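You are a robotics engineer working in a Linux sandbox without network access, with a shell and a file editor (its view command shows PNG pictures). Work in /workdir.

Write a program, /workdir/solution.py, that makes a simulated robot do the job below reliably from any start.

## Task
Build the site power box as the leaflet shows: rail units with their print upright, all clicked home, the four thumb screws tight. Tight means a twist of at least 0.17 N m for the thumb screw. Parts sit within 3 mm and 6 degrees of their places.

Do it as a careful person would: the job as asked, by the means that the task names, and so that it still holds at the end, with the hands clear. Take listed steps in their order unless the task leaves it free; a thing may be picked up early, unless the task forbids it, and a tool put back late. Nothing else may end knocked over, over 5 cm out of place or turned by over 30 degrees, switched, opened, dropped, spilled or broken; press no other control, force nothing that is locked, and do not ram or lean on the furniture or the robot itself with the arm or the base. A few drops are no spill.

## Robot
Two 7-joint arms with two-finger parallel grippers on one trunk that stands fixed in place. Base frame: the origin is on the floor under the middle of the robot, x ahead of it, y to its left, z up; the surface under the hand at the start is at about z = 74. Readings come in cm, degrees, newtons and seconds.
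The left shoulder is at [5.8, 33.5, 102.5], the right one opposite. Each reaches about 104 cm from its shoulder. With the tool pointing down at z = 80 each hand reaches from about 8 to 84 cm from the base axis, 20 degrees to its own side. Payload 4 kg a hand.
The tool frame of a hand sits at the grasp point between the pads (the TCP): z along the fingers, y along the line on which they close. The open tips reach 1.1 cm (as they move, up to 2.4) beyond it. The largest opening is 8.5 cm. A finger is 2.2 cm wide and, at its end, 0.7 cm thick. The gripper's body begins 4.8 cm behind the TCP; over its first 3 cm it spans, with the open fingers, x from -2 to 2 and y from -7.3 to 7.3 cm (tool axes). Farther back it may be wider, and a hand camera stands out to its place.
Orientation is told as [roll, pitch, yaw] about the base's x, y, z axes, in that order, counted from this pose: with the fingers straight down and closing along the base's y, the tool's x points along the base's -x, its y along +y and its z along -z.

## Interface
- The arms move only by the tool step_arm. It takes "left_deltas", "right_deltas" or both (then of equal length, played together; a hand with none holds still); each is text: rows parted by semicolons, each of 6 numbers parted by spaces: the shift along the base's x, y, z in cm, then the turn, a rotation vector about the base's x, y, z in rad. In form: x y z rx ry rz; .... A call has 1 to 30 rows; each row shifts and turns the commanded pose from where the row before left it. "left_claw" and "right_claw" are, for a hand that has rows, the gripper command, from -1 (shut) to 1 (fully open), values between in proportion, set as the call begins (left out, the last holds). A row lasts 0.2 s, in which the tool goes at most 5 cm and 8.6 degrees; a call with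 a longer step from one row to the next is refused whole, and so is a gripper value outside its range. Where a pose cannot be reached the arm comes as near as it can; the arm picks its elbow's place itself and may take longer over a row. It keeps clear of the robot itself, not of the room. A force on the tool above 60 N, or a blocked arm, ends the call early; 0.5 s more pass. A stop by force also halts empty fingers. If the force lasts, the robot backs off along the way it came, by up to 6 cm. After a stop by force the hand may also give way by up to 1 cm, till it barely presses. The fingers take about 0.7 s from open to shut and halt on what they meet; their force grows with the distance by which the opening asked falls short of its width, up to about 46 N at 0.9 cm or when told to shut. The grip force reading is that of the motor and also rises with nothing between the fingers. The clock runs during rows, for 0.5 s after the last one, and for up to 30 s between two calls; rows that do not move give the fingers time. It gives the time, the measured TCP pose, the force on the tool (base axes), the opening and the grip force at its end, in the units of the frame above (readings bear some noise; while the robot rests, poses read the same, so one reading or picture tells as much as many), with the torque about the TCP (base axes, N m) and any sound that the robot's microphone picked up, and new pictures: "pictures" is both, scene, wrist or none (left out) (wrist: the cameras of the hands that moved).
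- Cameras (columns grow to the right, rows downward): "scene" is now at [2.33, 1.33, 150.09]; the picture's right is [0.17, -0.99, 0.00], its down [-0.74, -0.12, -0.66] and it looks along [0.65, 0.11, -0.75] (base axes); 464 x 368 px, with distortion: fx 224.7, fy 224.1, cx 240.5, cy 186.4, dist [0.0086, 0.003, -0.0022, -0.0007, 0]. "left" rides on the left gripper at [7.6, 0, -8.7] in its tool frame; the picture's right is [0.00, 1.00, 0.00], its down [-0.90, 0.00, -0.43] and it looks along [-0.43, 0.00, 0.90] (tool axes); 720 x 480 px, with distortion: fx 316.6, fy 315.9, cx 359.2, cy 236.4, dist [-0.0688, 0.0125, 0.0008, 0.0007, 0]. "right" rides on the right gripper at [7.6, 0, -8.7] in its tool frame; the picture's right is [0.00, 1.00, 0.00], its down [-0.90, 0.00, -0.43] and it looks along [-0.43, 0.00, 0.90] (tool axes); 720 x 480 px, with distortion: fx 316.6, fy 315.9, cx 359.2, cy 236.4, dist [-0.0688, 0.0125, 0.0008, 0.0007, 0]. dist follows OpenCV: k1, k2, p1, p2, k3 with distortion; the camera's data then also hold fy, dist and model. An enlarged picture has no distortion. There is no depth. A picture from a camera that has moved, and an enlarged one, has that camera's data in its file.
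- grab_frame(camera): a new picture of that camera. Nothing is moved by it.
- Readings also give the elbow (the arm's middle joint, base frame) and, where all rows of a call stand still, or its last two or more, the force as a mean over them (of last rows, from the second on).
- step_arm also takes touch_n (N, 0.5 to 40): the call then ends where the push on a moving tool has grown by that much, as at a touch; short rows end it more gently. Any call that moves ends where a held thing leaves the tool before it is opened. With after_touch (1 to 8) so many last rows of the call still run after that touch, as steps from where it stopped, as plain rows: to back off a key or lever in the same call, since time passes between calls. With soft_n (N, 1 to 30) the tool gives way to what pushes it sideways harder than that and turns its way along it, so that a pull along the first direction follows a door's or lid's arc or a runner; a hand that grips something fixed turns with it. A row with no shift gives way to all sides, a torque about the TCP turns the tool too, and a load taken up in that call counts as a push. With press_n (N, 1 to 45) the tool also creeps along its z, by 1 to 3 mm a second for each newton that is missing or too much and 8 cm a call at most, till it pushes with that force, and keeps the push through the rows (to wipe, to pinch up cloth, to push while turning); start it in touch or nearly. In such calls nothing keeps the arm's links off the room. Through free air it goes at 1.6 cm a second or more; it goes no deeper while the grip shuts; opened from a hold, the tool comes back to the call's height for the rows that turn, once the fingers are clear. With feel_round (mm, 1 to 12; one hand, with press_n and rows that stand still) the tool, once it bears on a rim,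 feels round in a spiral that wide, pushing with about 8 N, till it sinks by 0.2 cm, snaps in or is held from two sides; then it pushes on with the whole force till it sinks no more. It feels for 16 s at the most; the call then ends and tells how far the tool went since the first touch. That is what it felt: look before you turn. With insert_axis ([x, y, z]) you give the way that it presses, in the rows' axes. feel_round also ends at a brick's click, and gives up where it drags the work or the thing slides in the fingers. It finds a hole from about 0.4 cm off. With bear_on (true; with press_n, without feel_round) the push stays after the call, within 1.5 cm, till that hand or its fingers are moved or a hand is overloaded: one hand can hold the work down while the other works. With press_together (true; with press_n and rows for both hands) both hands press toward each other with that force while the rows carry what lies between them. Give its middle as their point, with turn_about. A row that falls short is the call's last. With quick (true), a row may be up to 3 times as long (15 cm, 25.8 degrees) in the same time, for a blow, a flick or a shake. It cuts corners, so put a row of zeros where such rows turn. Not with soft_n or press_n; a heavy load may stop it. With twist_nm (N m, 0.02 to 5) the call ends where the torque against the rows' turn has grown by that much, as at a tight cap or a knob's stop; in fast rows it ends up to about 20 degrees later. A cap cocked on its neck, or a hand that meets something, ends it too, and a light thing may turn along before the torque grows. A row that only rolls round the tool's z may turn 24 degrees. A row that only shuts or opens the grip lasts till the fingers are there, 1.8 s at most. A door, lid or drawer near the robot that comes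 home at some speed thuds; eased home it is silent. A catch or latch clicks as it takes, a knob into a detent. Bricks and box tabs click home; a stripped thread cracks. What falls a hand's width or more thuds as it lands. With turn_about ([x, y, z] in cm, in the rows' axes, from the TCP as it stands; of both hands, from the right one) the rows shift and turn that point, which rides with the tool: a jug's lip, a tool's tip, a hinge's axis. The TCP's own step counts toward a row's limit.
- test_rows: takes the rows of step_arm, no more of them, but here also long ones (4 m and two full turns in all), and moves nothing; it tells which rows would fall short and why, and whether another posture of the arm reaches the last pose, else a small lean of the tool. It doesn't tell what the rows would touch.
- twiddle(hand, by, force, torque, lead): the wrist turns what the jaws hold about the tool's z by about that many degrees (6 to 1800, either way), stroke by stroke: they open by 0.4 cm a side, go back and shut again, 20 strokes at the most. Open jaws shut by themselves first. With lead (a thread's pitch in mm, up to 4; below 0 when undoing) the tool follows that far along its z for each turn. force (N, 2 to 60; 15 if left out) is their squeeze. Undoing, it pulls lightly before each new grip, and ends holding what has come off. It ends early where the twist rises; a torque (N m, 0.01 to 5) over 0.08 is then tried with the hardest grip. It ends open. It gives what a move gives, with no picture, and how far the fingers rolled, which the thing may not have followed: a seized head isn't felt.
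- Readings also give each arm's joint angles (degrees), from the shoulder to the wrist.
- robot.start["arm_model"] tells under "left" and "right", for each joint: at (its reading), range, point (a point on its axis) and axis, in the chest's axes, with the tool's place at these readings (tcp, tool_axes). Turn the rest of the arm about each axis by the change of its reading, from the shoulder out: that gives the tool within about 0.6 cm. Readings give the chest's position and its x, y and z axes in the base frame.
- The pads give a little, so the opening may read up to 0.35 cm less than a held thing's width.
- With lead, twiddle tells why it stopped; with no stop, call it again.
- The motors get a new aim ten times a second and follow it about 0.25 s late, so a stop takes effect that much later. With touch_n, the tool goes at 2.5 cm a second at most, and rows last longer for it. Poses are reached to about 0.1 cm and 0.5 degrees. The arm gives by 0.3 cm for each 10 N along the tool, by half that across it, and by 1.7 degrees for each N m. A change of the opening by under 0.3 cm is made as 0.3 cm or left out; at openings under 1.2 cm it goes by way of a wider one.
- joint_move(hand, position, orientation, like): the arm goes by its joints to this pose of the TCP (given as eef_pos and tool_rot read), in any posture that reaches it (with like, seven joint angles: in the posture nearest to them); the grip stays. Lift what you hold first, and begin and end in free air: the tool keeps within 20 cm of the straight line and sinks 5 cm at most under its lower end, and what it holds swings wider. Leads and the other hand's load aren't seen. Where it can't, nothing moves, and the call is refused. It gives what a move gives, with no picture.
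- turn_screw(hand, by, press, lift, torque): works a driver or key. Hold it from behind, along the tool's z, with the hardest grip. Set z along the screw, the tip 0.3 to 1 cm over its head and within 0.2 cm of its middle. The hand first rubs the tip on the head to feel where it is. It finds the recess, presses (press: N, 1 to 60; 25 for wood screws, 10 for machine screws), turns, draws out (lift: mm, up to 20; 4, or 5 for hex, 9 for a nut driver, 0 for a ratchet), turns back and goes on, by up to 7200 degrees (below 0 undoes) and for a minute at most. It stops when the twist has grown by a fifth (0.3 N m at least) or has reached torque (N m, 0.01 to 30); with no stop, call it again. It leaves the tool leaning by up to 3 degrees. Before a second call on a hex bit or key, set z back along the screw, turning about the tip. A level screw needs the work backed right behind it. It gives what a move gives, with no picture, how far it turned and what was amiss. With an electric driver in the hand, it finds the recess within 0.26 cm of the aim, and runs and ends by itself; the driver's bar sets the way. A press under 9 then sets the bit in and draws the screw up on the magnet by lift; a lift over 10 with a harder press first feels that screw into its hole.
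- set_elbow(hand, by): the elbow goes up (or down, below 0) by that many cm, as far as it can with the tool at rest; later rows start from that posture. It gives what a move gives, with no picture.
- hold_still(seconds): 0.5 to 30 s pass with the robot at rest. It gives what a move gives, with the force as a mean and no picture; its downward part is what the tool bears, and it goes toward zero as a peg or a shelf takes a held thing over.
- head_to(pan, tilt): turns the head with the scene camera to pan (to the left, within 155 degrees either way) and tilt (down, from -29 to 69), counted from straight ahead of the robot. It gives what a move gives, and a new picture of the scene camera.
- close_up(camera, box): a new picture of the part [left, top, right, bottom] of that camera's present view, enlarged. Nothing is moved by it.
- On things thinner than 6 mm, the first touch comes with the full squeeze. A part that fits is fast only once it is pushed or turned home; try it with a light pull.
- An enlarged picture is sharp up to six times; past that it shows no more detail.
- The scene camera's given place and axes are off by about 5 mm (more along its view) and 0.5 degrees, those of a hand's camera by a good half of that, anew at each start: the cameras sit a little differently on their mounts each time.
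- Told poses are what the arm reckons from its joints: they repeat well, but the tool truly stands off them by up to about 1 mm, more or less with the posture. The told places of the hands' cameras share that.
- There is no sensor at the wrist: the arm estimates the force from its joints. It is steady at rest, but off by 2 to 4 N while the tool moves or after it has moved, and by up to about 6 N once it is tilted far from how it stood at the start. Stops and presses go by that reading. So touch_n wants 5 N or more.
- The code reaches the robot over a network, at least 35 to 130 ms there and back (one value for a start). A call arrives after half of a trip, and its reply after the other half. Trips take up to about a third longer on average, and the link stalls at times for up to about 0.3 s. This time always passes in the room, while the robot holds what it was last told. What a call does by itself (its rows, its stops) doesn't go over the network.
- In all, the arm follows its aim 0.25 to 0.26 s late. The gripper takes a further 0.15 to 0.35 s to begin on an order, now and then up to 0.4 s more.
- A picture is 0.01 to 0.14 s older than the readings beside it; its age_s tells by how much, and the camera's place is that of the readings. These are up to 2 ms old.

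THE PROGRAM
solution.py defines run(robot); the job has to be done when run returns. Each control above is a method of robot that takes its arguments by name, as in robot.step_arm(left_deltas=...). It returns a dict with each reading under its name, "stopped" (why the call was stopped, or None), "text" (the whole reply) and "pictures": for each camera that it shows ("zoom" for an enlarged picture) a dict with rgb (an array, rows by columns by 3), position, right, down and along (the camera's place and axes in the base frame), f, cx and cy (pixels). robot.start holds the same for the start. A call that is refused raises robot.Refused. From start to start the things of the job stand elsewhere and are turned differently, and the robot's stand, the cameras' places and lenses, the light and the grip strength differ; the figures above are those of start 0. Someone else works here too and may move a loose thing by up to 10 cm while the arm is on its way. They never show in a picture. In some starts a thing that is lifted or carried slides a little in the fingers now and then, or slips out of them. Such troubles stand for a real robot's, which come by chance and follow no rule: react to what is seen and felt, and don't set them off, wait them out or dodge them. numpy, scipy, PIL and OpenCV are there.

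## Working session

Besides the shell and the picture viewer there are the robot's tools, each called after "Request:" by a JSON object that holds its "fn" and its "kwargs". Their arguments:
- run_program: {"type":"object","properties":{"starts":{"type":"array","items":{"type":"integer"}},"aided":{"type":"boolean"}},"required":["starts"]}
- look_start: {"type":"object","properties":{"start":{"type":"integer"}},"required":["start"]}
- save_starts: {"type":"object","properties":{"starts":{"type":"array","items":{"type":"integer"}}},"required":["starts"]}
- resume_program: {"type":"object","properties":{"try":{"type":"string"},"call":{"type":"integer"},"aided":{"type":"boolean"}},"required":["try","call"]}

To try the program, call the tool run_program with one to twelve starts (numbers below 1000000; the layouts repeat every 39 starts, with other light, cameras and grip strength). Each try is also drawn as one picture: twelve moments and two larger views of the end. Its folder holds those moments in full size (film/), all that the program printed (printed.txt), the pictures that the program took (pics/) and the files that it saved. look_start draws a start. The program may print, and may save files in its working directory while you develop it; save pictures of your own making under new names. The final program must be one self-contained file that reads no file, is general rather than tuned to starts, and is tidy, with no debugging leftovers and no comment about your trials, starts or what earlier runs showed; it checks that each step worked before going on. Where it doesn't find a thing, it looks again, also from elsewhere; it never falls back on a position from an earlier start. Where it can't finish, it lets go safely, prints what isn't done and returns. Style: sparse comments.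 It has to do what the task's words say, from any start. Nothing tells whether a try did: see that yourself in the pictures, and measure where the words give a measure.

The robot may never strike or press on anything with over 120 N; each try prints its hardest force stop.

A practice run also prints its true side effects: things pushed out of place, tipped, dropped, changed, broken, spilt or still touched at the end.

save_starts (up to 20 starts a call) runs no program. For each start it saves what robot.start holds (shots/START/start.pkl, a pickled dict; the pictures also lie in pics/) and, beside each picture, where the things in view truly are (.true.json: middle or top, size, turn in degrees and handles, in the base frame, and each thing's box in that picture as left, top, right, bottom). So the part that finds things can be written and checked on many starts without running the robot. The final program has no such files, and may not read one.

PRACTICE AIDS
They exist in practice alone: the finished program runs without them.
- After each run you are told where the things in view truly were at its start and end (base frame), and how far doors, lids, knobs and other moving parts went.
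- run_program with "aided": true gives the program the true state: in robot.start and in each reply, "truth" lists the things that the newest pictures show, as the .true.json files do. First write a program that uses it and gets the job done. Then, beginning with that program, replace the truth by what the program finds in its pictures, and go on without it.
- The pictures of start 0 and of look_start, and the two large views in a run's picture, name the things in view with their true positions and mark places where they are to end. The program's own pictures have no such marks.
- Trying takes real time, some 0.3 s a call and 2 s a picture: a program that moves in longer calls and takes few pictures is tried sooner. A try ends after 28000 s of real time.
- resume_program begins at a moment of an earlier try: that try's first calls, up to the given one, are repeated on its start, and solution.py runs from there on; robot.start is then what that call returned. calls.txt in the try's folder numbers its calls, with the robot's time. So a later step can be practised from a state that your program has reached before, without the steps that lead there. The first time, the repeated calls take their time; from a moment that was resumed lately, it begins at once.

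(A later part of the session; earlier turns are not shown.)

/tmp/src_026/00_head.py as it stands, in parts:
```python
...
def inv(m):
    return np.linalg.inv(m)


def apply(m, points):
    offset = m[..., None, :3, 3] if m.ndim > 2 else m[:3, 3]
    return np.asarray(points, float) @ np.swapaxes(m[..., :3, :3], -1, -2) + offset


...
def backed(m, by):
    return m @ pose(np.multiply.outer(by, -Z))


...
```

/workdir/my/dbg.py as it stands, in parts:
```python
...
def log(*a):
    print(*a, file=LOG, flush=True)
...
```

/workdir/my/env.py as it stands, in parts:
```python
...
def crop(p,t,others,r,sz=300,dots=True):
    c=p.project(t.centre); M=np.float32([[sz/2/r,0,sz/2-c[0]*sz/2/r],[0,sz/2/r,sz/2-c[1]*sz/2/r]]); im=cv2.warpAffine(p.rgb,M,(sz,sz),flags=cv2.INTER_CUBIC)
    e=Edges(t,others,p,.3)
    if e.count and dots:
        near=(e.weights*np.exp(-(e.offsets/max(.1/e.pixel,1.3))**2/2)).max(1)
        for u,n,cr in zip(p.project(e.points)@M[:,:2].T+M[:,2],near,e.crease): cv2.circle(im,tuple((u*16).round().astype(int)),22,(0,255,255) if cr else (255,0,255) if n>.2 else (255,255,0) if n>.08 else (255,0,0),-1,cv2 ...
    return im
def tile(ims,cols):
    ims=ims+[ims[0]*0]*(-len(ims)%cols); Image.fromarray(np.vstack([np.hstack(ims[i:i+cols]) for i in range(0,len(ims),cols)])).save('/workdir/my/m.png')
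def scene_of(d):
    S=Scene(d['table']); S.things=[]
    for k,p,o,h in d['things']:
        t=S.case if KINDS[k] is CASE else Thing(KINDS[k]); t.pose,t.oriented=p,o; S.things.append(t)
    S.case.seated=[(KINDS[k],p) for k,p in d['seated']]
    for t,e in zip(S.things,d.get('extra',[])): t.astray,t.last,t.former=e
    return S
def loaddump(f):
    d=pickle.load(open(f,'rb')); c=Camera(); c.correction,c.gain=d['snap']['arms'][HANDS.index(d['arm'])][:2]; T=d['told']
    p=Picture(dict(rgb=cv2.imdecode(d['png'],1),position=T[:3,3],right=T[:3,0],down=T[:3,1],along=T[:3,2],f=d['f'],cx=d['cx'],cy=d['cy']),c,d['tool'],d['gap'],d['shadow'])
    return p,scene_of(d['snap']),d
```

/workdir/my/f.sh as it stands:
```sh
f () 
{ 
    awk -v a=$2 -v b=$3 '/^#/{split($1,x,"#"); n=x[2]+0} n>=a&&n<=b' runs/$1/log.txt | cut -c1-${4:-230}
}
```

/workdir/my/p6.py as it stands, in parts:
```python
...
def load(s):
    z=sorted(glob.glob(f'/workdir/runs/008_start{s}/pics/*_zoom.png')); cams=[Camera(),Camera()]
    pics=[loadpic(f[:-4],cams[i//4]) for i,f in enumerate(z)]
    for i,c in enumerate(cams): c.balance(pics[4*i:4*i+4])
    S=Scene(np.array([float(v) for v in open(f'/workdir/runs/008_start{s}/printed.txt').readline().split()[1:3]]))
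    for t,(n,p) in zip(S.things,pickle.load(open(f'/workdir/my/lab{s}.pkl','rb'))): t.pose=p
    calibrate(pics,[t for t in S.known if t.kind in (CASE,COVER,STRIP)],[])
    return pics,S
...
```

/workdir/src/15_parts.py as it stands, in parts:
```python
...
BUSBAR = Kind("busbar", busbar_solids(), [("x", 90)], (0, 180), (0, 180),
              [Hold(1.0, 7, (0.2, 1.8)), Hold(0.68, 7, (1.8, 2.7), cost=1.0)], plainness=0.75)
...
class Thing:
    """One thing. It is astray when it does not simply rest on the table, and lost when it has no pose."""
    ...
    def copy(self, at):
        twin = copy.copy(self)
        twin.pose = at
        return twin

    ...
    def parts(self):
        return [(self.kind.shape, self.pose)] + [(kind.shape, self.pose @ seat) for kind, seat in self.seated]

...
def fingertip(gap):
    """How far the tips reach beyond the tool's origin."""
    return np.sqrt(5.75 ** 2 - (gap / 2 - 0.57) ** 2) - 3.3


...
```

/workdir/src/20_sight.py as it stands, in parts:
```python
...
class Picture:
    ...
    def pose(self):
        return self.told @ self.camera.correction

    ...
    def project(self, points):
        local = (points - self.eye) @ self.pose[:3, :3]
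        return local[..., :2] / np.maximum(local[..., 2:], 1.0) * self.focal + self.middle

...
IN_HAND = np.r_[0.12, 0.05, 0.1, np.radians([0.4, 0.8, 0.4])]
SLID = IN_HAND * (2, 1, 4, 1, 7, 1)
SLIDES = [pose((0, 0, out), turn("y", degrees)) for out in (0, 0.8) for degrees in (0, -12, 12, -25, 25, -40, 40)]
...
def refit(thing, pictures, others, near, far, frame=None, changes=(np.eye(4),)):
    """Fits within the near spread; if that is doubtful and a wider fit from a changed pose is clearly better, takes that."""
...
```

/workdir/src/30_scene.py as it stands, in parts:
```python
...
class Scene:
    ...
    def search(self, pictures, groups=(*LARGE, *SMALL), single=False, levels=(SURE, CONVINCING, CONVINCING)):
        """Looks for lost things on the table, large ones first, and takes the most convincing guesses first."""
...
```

View /workdir/my/m.png

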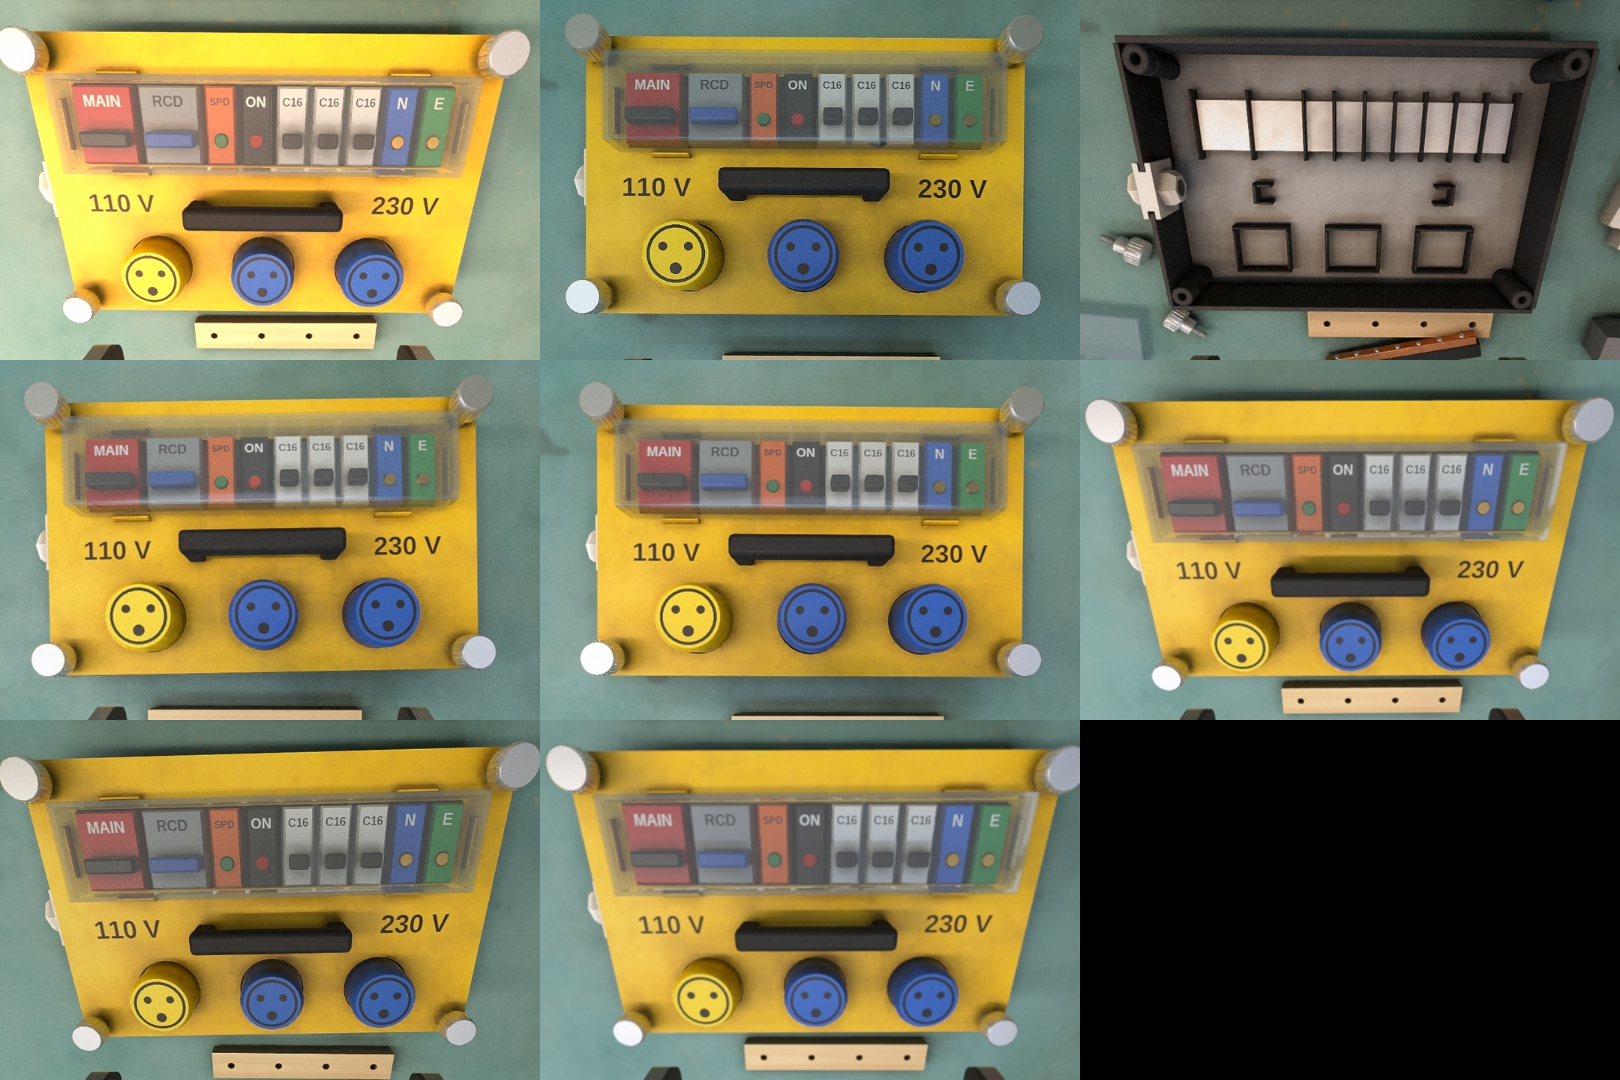

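```bash
cd /workdir && python - <<'EOF'
exec(open('/workdir/my/env.py').read())
ims=[]
for c in (50,52,54):
    p,S,d=loaddump(f'/workdir/runs/029_start186/p{c:03d}.pkl')
    S2=scene_of(pickle.load(open('/workdir/runs/029_start186/s054.pkl','rb')))
    t=next(t for t in S2.things if t.kind is BUSBAR)
    ims+=[crop(p,t,S2.parts(t),130,450,False),crop(p,t,S2.parts(t),130,450)]
print(t.pose.round(2))
tile(ims[::2]+ims[1::2],3)
EOF
for s in 199 194 201 212 228 215 224; do python my/sum.py 029_start$s | grep -E '###|!|lost|DRAG|thumb|J| p.* p' | cut -c1-330; done
```

```text
[[-0.25 -0.    0.97 45.49]
 [ 0.97 -0.    0.25 -7.73]
 [ 0.    1.    0.   74.5 ]
 [ 0.    0.    0.    1.  ]]
### 029_start199
 J JSURVEY lost []
82 main  r w4.5 45/45 h0.83 lost@96 circu 0.31 back@98 circu 0.90
138 earth l w4.5 0/0S lost@145 screw 0.31 h0.95 p0.10 snap back@152 screw 0.65
248 circu r w4.5 30/60 J h0.87
302 circu l w4.5 0/0S lost@309 screw 0.20 h0.85 p0.09 snap J back@340 screw 0.69
476 cover l w1.3 0/0S h0.65 p0.05 !487 the left arm finds no way
489 thumb r w2.2 60/30S h0.60 g0.02 p0.38 p0.77 p-0.03 stroke left 9 0.0 T2
573 thumb l w2.2 45/45 J h0.97 !586 the left arm finds no way J
590 thumb l w2.2 60/30S h0.85 g0.05 p0.00 stroke left 13 15.0 T3
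719 thumb l w2.2 15/15 h0.88 J !732 the left arm finds no way
733 thumb l w2.2 60/30S h0.84 g0.08 p-0.04 stroke left 9 0.0 T2
811 thumb r w4.0 15/15 h0.71 !823 the left arm finds no way
824 thumb l w2.2 60/30S h0.74 g0.06 p0.00 stroke left 9 0.0 J T2
### 029_start194
SURVEY lost []
25 cable l w3.4 0/0S h0.53 p-0.03 J
66 main  r w4.5 30/60 J h0.83
170 suppl r w8.0 30/60 !177 the right arm finds no way h0.87
185 suppl r w8.0 30/60 !191 the right arm finds no way h0.95 J
446 cover l w1.3 15/15S h0.99 p0.03 !457 the left arm finds no way
458 thumb l w2.2 60/30S h0.76 g0.01 p0.01 stroke left 9 0.0 T2
535 thumb l w2.2 15/15 STOP@540  2 : the held thing left the tool; the commanded pose is now the measu !540 the left arm was interrupted: stopped in row 2 (left  lost@540 thumb 0.95 search@543 thumb:0.78[52 -3 75]
545 thumb r w2.2 30/60S h0.84 g-0.04 p0.39 p0.00 stroke right 13 15.0 T4
679 thumb l w3.8 0/0 h0.97 !691 the right arm finds no way
692 thumb r w2.2 60/30S h0.81 g0.07 p0.00 stroke right 9 0.0 T7 DRAG thumb screw left t30 [85.3  -1.07 75.1 ] t90 h48 -> [83.8  -3.67 75.1 ] t90 h48 lost@776 thumb 0.92 back@778 thumb 0.56 DRAG thumb screw right t30 [85.43 -3.35 75.1 ] t90 h52 -> [83.92 -5.95 75.1 ] t90 h52 lost@785 thumb 0.96 search@787 thumb:0.84[86 -2 75] DRA
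796 thumb r w2.2 33/33 h0.80
809 thumb l w2.2 42/30S h0.73 g-0.03 p0.00 stroke left 13 30.0 T2
### 029_start201
SURVEY lost []
25 cable l w3.4 0/0S lost@31 cable 0.93 !31 the fingers did not close on the cable gland search@33 cable:0.84[44 19 76]
34 cable l w3.4 0/0S h0.64 p-0.04 J
380 cover l w1.3 0/0S h0.99 p0.06 !392 the right arm finds no way !392 the right arm finds no way !403 the left arm finds no way
405 thumb r w2.2 30/60S h0.90 g-0.06 p-0.04 stroke right 9 0.0 T2
482 thumb r w2.2 30/60S h0.68 g-0.11 p-0.03 stroke right 9 0.0 T2
560 thumb r w3.8 8/8 h0.96 !571 the right arm finds no way
572 thumb r w2.2 60/30S h0.83 g-0.04 p-0.01 stroke right 9 0.0 T2 DRAG thumb screw left t8 [79.1   7.62 75.1 ] t90 h-175 -> [80.54 10.25 75.1 ] t90 h-175 lost@656 thumb 0.91 search@658 thumb:0.73[78  8 75] DRAG thumb screw left t15 [79.4   7.83 74.26] t72 h169 -> [80.84 10.47 74.26] t72 h169 lost@664 thumb 0.90 search@666 thumb:
667 thumb l w4.0 15/15 STOP@671  1 : the held thing left the tool; the commanded pose is now the measu !672 the left arm was interrupted: None lost@672 thumb 0.93 search@675 thumb:0.69[85  9 75]
676 thumb l w2.2 42/30S h0.74 g-0.01 p-0.01 stroke left 19 15.0 T4
### 029_start212
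SURVEY lost []
365 cover l w1.3 15/15S h0.97 p0.06 !377 the right arm finds no way !377 the right arm finds no way J
390 thumb r w2.2 45/45S h0.75 g-0.05 p-0.01 stroke left 9 0.0 T2
469 thumb l w3.8 0/0 h0.95
482 thumb l w2.2 30/60S h0.92 g-0.08 p0.00 stroke right 19 15.0 T3
577 thumb l w4.0 8/8 h0.72
589 thumb l w2.2 60/30S h0.82 g0.07 p0.74 p0.79 p0.00 stroke right 9 0.0 T2
673 thumb r w4.0 15/15 h0.83 J
687 thumb r w2.2 60/30S h0.65 g0.09 p0.78 p0.79 p0.02 stroke left 19 15.0 T2
787 windo l w5.4 15/15S h0.06 p0.57 p0.55 p0.70 p0.54 p0.91 p0.54 p0.92 h0.08 p0.44 p0.42 p0.49 p0.80 p0.76 p0.56 p0.99 h0.14 p0.05 snap
### 029_start228
SURVEY lost []
110 earth l w4.5 0/0S STOP@116  6 : the held thing left the tool; the commanded pose is now the measu !116 the left arm was interrupted: stopped in row 6 (left  lost@116 earth 0.99 search@119 earth:0.80[60 35 76]
340 earth r w4.5 0/0S STOP@345  2 : the held thing left the tool; the commanded pose is now the measu !345 the right arm was interrupted: stopped in row 2 (righ lost@345 earth 0.96 search@348 earth:0.91[ 61 -29  75]
453 cover l w1.3 0/0S h0.98 p0.06 !465 the right arm finds no way !466 the left arm finds no way
478 thumb r w2.2 15/15 h0.92 J
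492 thumb r w2.2 60/30S h0.69 g0.11 p0.01 stroke left 9 0.0 T2
570 thumb l w2.2 30/30 h0.95 !581 the left arm finds no way
582 thumb l w2.2 60/30S h0.81 g0.10 p0.01 stroke right 9 0.0 T2 !659 the right arm finds no way !660 the left arm finds no way
668 thumb r w2.2 30/60S h0.69 g-0.05 p0.01 stroke right 9 0.0 T2
747 thumb l w4.0 15/15 h0.92 !758 the left arm finds no way
759 thumb l w2.2 60/30S h0.80 g0.12 p0.02 stroke left 9 0.0 T2
836 windo l w5.4 0/0S h0.08 p0.27 h0.09 p0.06 snap
### 029_start215
SURVEY lost []
66 main  r w4.5 45/45 STOP@72  5 : the held thing left the tool; the commanded pose is now the measu !72 the right arm was interrupted: stopped in row 5 (righ lost@72 main  0.80 search@75 main :0.72[ 63 -14  76]
301 neutr r w4.5 60/30 STOP@307  25 : the held thing left the tool; the commanded pose is now the meas !307 the right arm was interrupted: stopped in row 25 (rig lost@307 neutr 0.92 search@310 neutr:0.91[63 -8 75]
336 neutr l w4.5 15/15S STOP@342  6 : the held thing left the tool; the commanded pose is now the measu !342 the left arm was interrupted: stopped in row 6 (left  lost@342 neutr 0.98 hunt@350 neutr 0.89/1.55 [69.   1.9 77.9] z[0.5 0.1 0.8]A  4s
445 blue  r w4.4 35/45 STOP@451  6 : the held thing left the tool; the commanded pose is now the measu !451 the right arm was interrupted: stopped in row 6 (righ lost@451 blue  0.94 search@454 blue :0.88[ 54 -27  77]
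455 blue  r w4.4 20/60 J h0.83
496 thumb r w2.2 60/30S h0.66 g0.10 p0.00 stroke left 9 0.0 T2 !574 the right arm finds no way !574 the right arm finds no way !581 the right arm finds no way !583 the left arm finds no way
593 thumb r w2.2 60/30S h0.73 g0.08 p0.03 stroke right 13 15.0 T2 !722 the right arm finds no way
723 thumb r w2.2 45/45S h0.90 g0.04 p-0.00 stroke right 9 0.0 T2 !799 the right arm finds no way !799 the right arm finds no way !802 the right arm finds no way !802 the right arm finds no way
809 thumb l w2.2 15/15 h0.91 !820 the left arm finds no way
821 thumb l w2.2 60/30S h0.78 g0.06 p0.02 stroke left 9 0.0 T2
### 029_start224
SURVEY lost []
44 busba r w1.0 0/0S h0.58 p0.57 p0.74 p0.55 p0.66 p0.59 p0.52 p0.65 h0.70 p0.41 p0.62 p-0.12
125 earth r w4.5 30/60 J h0.93
485 thumb r w2.2 0/0 h0.90 !497 the left arm finds no way
499 thumb r w2.2 15/15 h0.91 J
513 thumb r w2.2 60/30S h0.58 g0.08 p0.00 stroke right 9 0.0 T2
590 thumb r w2.2 15/15 h0.92 !601 the right arm finds no way J
604 thumb r w2.2 60/30S h0.84 g0.10 p0.82 p0.79 p-0.00 stroke right 9 0.0 T2
687 thumb r w2.2 0/0 h0.80 !698 the right arm finds no way J
701 thumb r w2.2 60/30S h0.84 g0.09 p0.01 stroke right 9 0.0 T5
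779 thumb l w3.8 8/8 h0.84 !791 the right arm finds no way !791 the right arm finds no way !794 the right arm finds no way
796 thumb r w2.2 30/60S h0.76 g0.04 p-0.01 stroke left 9 0.0 T8
```

View /workdir/my/m.png

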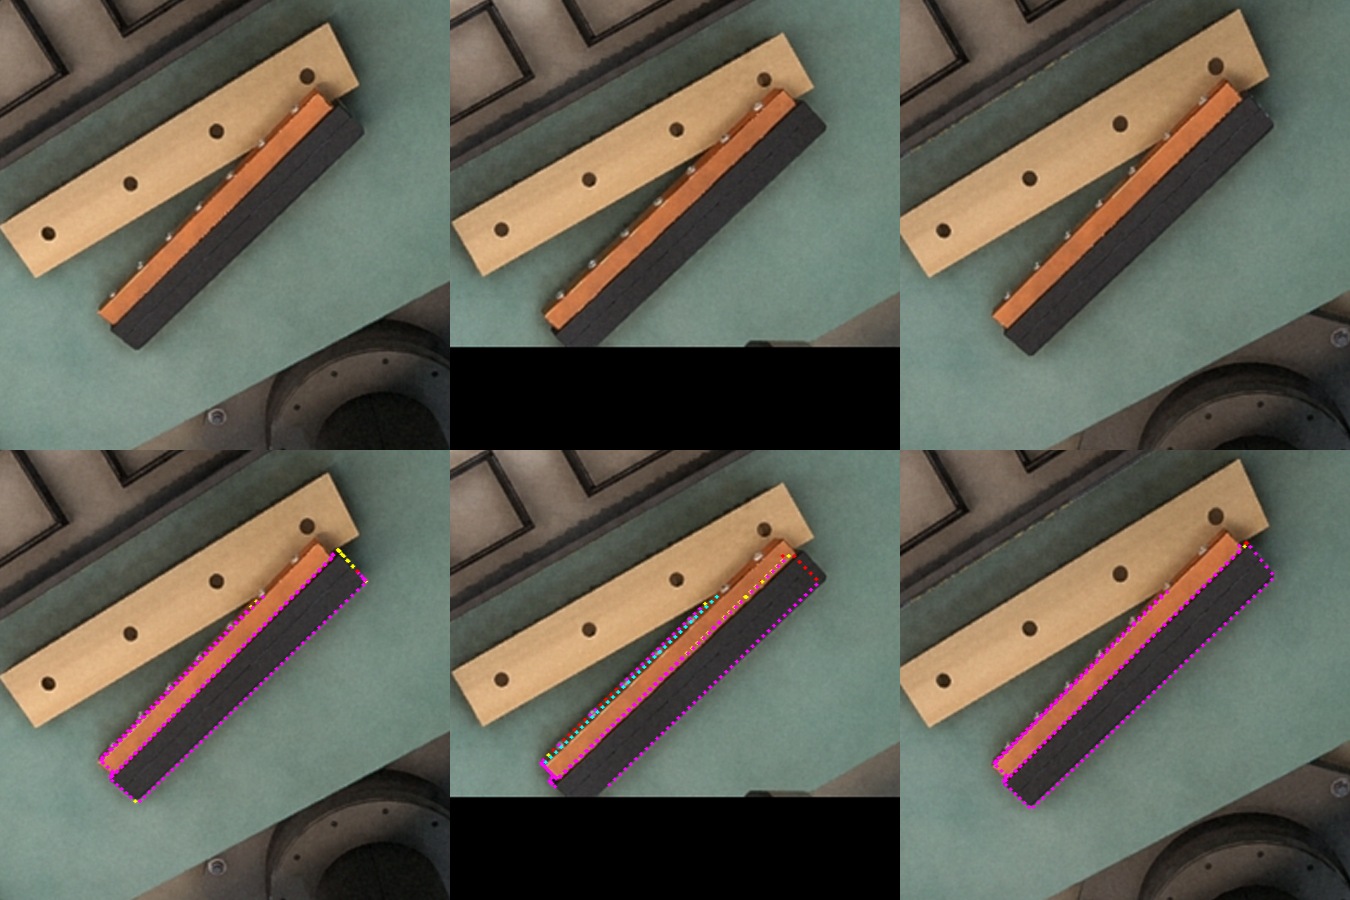

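```bash
cd /workdir
. my/f.sh; f 029_start212 785 850 200 | grep -v '^#.*step_.*[^P]$' | head -50; grep -n "look v\|hold" runs/029_start228/log.txt | tail -8 | cut -c1-200;  f 029_start224 42 70 200 | grep "look\|hold\|TAKE"
```

```text
== window at call 786 cpu 256 real 2467
  look v788 odd [] window 0.83 d0.09o 
TAKE window left cost 3.4 w5.4 tilt 15/15 [53.44 37.22 74.  ] t0 h95  -> seat
  look v794 odd [] case 0.83 d0.06o ; screw  0.96 d0.25o 
  hold 0.06 [-0.07  0.06  0.16] [ 0.1 -0.5 -0.2] 
  proud 0.57
  proud 0.55
  proud 0.70
  proud 0.54
  proud 0.91
  proud 0.54
  proud 0.92
  look v819 odd [] case 0.83 d0.00o ; screw  0.95 d0.04o 
  hold 0.08 [-0.06 -0.02  0.11] [ 0.1 -1.1 -0.4] 
  proud 0.44
  proud 0.42
  proud 0.49
  proud 0.80
  proud 0.76
  proud 0.56
  proud 0.99
  look v843 odd [] case 0.84 d0.05o ; screw  0.96 d0.05o 
  hold 0.14 [-0.14 -0.13  0.31] [-0.1 -0.3  0.4] 
  proud 0.05
917:  look v766 odd [] case 0.83 d0.03o 
918:  hold 0.80 [ 0.04  0.01 -0.09] [ 0.4 -0.7 -0.2] 
933:  look v777 odd [] case 0.82 d0.04o ; thumb  0.95 d0.13o 
994:  look v837 odd [] window 0.91 d0.04o 
1001:  look v843 odd [] case 0.72 d0.06o ; screw  0.94 d0.10o 
1002:  hold 0.08 [ 0.   -0.05  0.06] [-0.   0.   0.4] 
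1011:  look v851 odd [] case 0.73 d0.05o ; screw  0.95 d0.05o 
1012:  hold 0.09 [0.   0.01 0.01] [0.  0.6 0. ] 
  look v045 odd [] screw  0.94 d0.13o ; busbar 0.53 d0.04o ; thumb  0.83 d0.01o 
TAKE busbar right cost 1.2 w1.0 tilt 0/0 [27.73  7.06 74.  ] t0 h87  -> seat
  look v051 odd [] case 0.93 d0.04o 
  hold 0.58 [ 0.19 -0.03 -0.02] [ 0.2  0.2 -0.1] 
```

```bash
cd /workdir && python - <<'EOF'
import cv2,numpy as np
fs=['029_start212/v794','029_start228/v843','029_start224/v051','029_start224/v045']
ims=[cv2.resize(cv2.imread(f'/workdir/runs/{f}.jpg'),(800,534)) for f in fs]
cv2.imwrite('/workdir/my/m.png',np.vstack([np.hstack(ims[i:i+2]) for i in (0,2)]))
EOF
grep -h -A12 "TAKE window" runs/029*/log.txt runs/026*/log.txt | grep hold | cut -c1-100;  grep -h -A12 "TAKE busbar" runs/029*/log.txt runs/026*/log.txt | grep hold | cut -c1-100
```

```text
  hold 0.25 [ 0.18 -0.04  0.2 ] [ 0.1 -0.7  0.1] 
  hold 0.20 [-0.    0.03  0.24] [-0.  -0.2  0.2] 
  hold 0.07 [-0.04 -0.06  0.12] [-0.   0.3  0.1] 
  hold 0.06 [-0.07  0.06  0.16] [ 0.1 -0.5 -0.2] 
  hold 0.08 [0.   0.05 0.04] [ 0.  -0.1 -0.1] 
  hold 0.08 [-0.02  0.04  0.04] [-0.1 -0.5  0.3] 
  hold 0.08 [ 0.   -0.05  0.06] [-0.   0.   0.4] 
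  hold 0.08 [-0.06 -0.01  0.16] [-0.   0.1  0.1] 
  hold 0.05 [-0.    0.05  0.15] [ 0.  -0.2 -0.1] 
  hold 0.09 [-0.05 -0.18  0.13] [-0.   0.4 -0. ] 
  hold 0.74 [ 0.06  0.03 -0.16] [-0.3  0.5  0. ] 
  hold 0.74 [-0.12  0.04 -0.01] [0.1 0.4 0.2] 
  hold 0.72 [-0.09  0.04 -0.02] [-0.4 -0.5 -0.3] 
  hold 0.73 [ 0.18 -0.03 -0.05] [-0.1 -0.2 -0.1] 
  hold 0.73 [ 0.    0.04 -0.07] [-0.   0.   0.1] 
  hold 0.58 [ 0.19 -0.03 -0.02] [ 0.2  0.2 -0.1] 
  hold 0.74 [ 0.   -0.03 -0.04] [ 0.1 -0.2 -0. ] 
  hold 0.72 [ 0.09  0.01 -0.01] [-0.3 -0.2 -0. ] e[0.1 0.  0.1]
  hold 0.67 [ 0.07 -0.04 -0.01] [ 0.1  0.2 -0.1] e[-0.   0.1 -0. ]
  hold 0.63 [-0.03  0.   -0.08] [-0.2  0.1  0. ] e[-0.  -0.1 -0. ]
  hold 0.72 [-0.03 -0.01 -0.11] [0.  0.3 0.1] e[-0.1 -0.1 -0. ]
  hold 0.66 [-0.05 -0.05 -0.02] [ 0.3 -0.3  0. ] e[-0.  0. -0.]
  hold 0.56 [-0.14 -0.04  0.07] [-0.1  0.  -0. ] e[ 0.  -0.1  0.2]
  hold 0.69 [ 0.13 -0.03 -0.11] [-0.1  0.4  0.3] e[-0.  0.  0.]
  hold 0.72 [ 0.05 -0.08  0.02] [-0.3  0.3 -0.1] e[-0.2 -0.1 -0. ]
```

View /workdir/my/m.png

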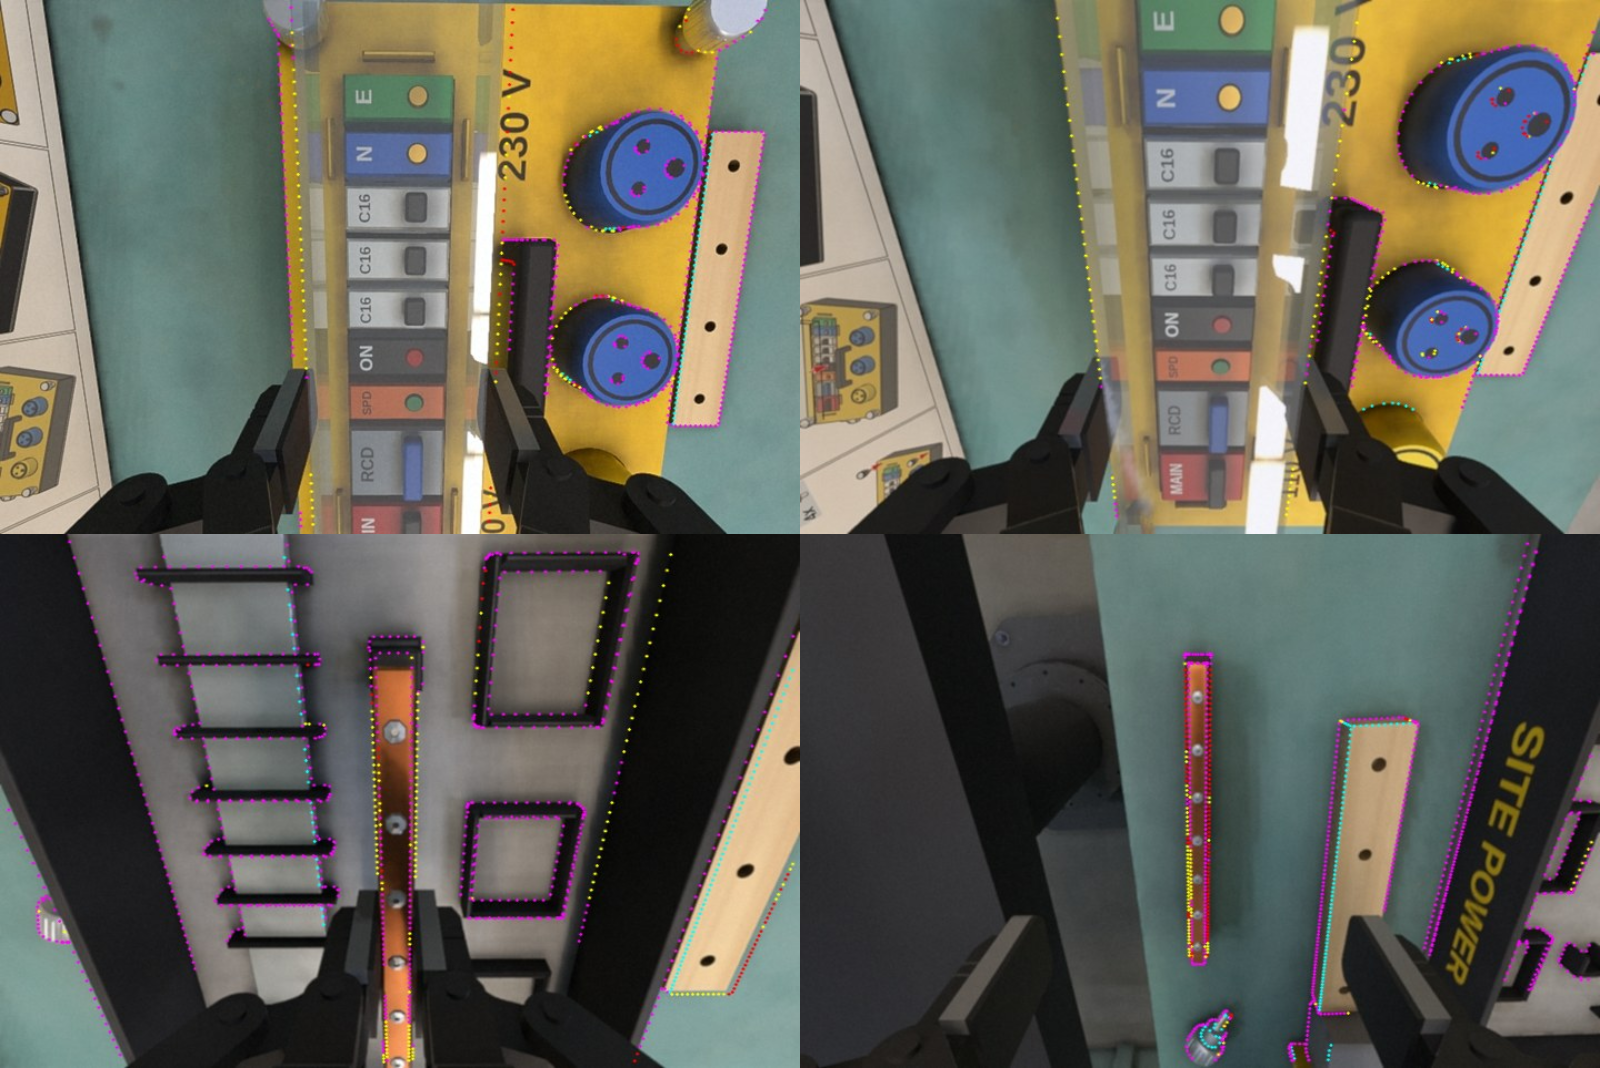

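```bash
cd /workdir && cat > /tmp/c3.py <<'EOF'
exec(open('/workdir/my/env.py').read())
import re
ims=[]
for run in ('029_start224','029_start199','029_start194','026_start77'):
    L=open(f'/workdir/runs/{run}/log.txt').read(); c=int(re.search(r'TAKE busbar.*?look v(\d+)',L,re.S)[1])
    p,S,d=loaddump(f'/workdir/runs/{run}/p{c:03d}.pkl')
    t=Thing(BUSBAR,d['tool']@d['hold']); pads=backed(d['tool'],1-fingertip(d['gap']))
    def cr():
        e=max(apply(t0,[(7.2,0,2.2),(-7.2,0,2.2)]),key=lambda q:-p.project(q)[1]); u=t.copy(t.pose); 
        class T(Thing):
            centre=e
        u.__class__=T
        return crop(p,u,S.parts(),50,380)
    t0=t.pose; a=cr(); m=refit(t,[p],S.parts(),IN_HAND,SLID,pads,SLIDES[:1]); ims+=[a,cr()]; print(run,c,m,(inv(t0)@t.pose)[:3,3].round(2))
tile(ims[::2]+ims[1::2],4)
EOF
python /tmp/c3.py; . my/f.sh; f 029_start224 48 80 200 | grep "look\|hold\|proud"
```

```text
029_start224 51 0.584678327850303 [0.19 0.03 0.02]
029_start199 63 0.7446024482094513 [0.11 0.04 0.01]
029_start194 48 0.7385779691000128 [-0.07  0.03  0.16]
026_start77 48 0.5588291780462697 [ 0.14 -0.04 -0.07]
  look v051 odd [] case 0.93 d0.04o 
  hold 0.58 [ 0.19 -0.03 -0.02] [ 0.2  0.2 -0.1] 
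  proud 0.57
  proud 0.74
  proud 0.55
  proud 0.66
  proud 0.59
  proud 0.52
  proud 0.65
  look v076 odd [] case 0.91 d0.03o 
  hold 0.70 [-0.17 -0.    0.04] [ 0.2 -0.9  0.2] 
  proud 0.41
```

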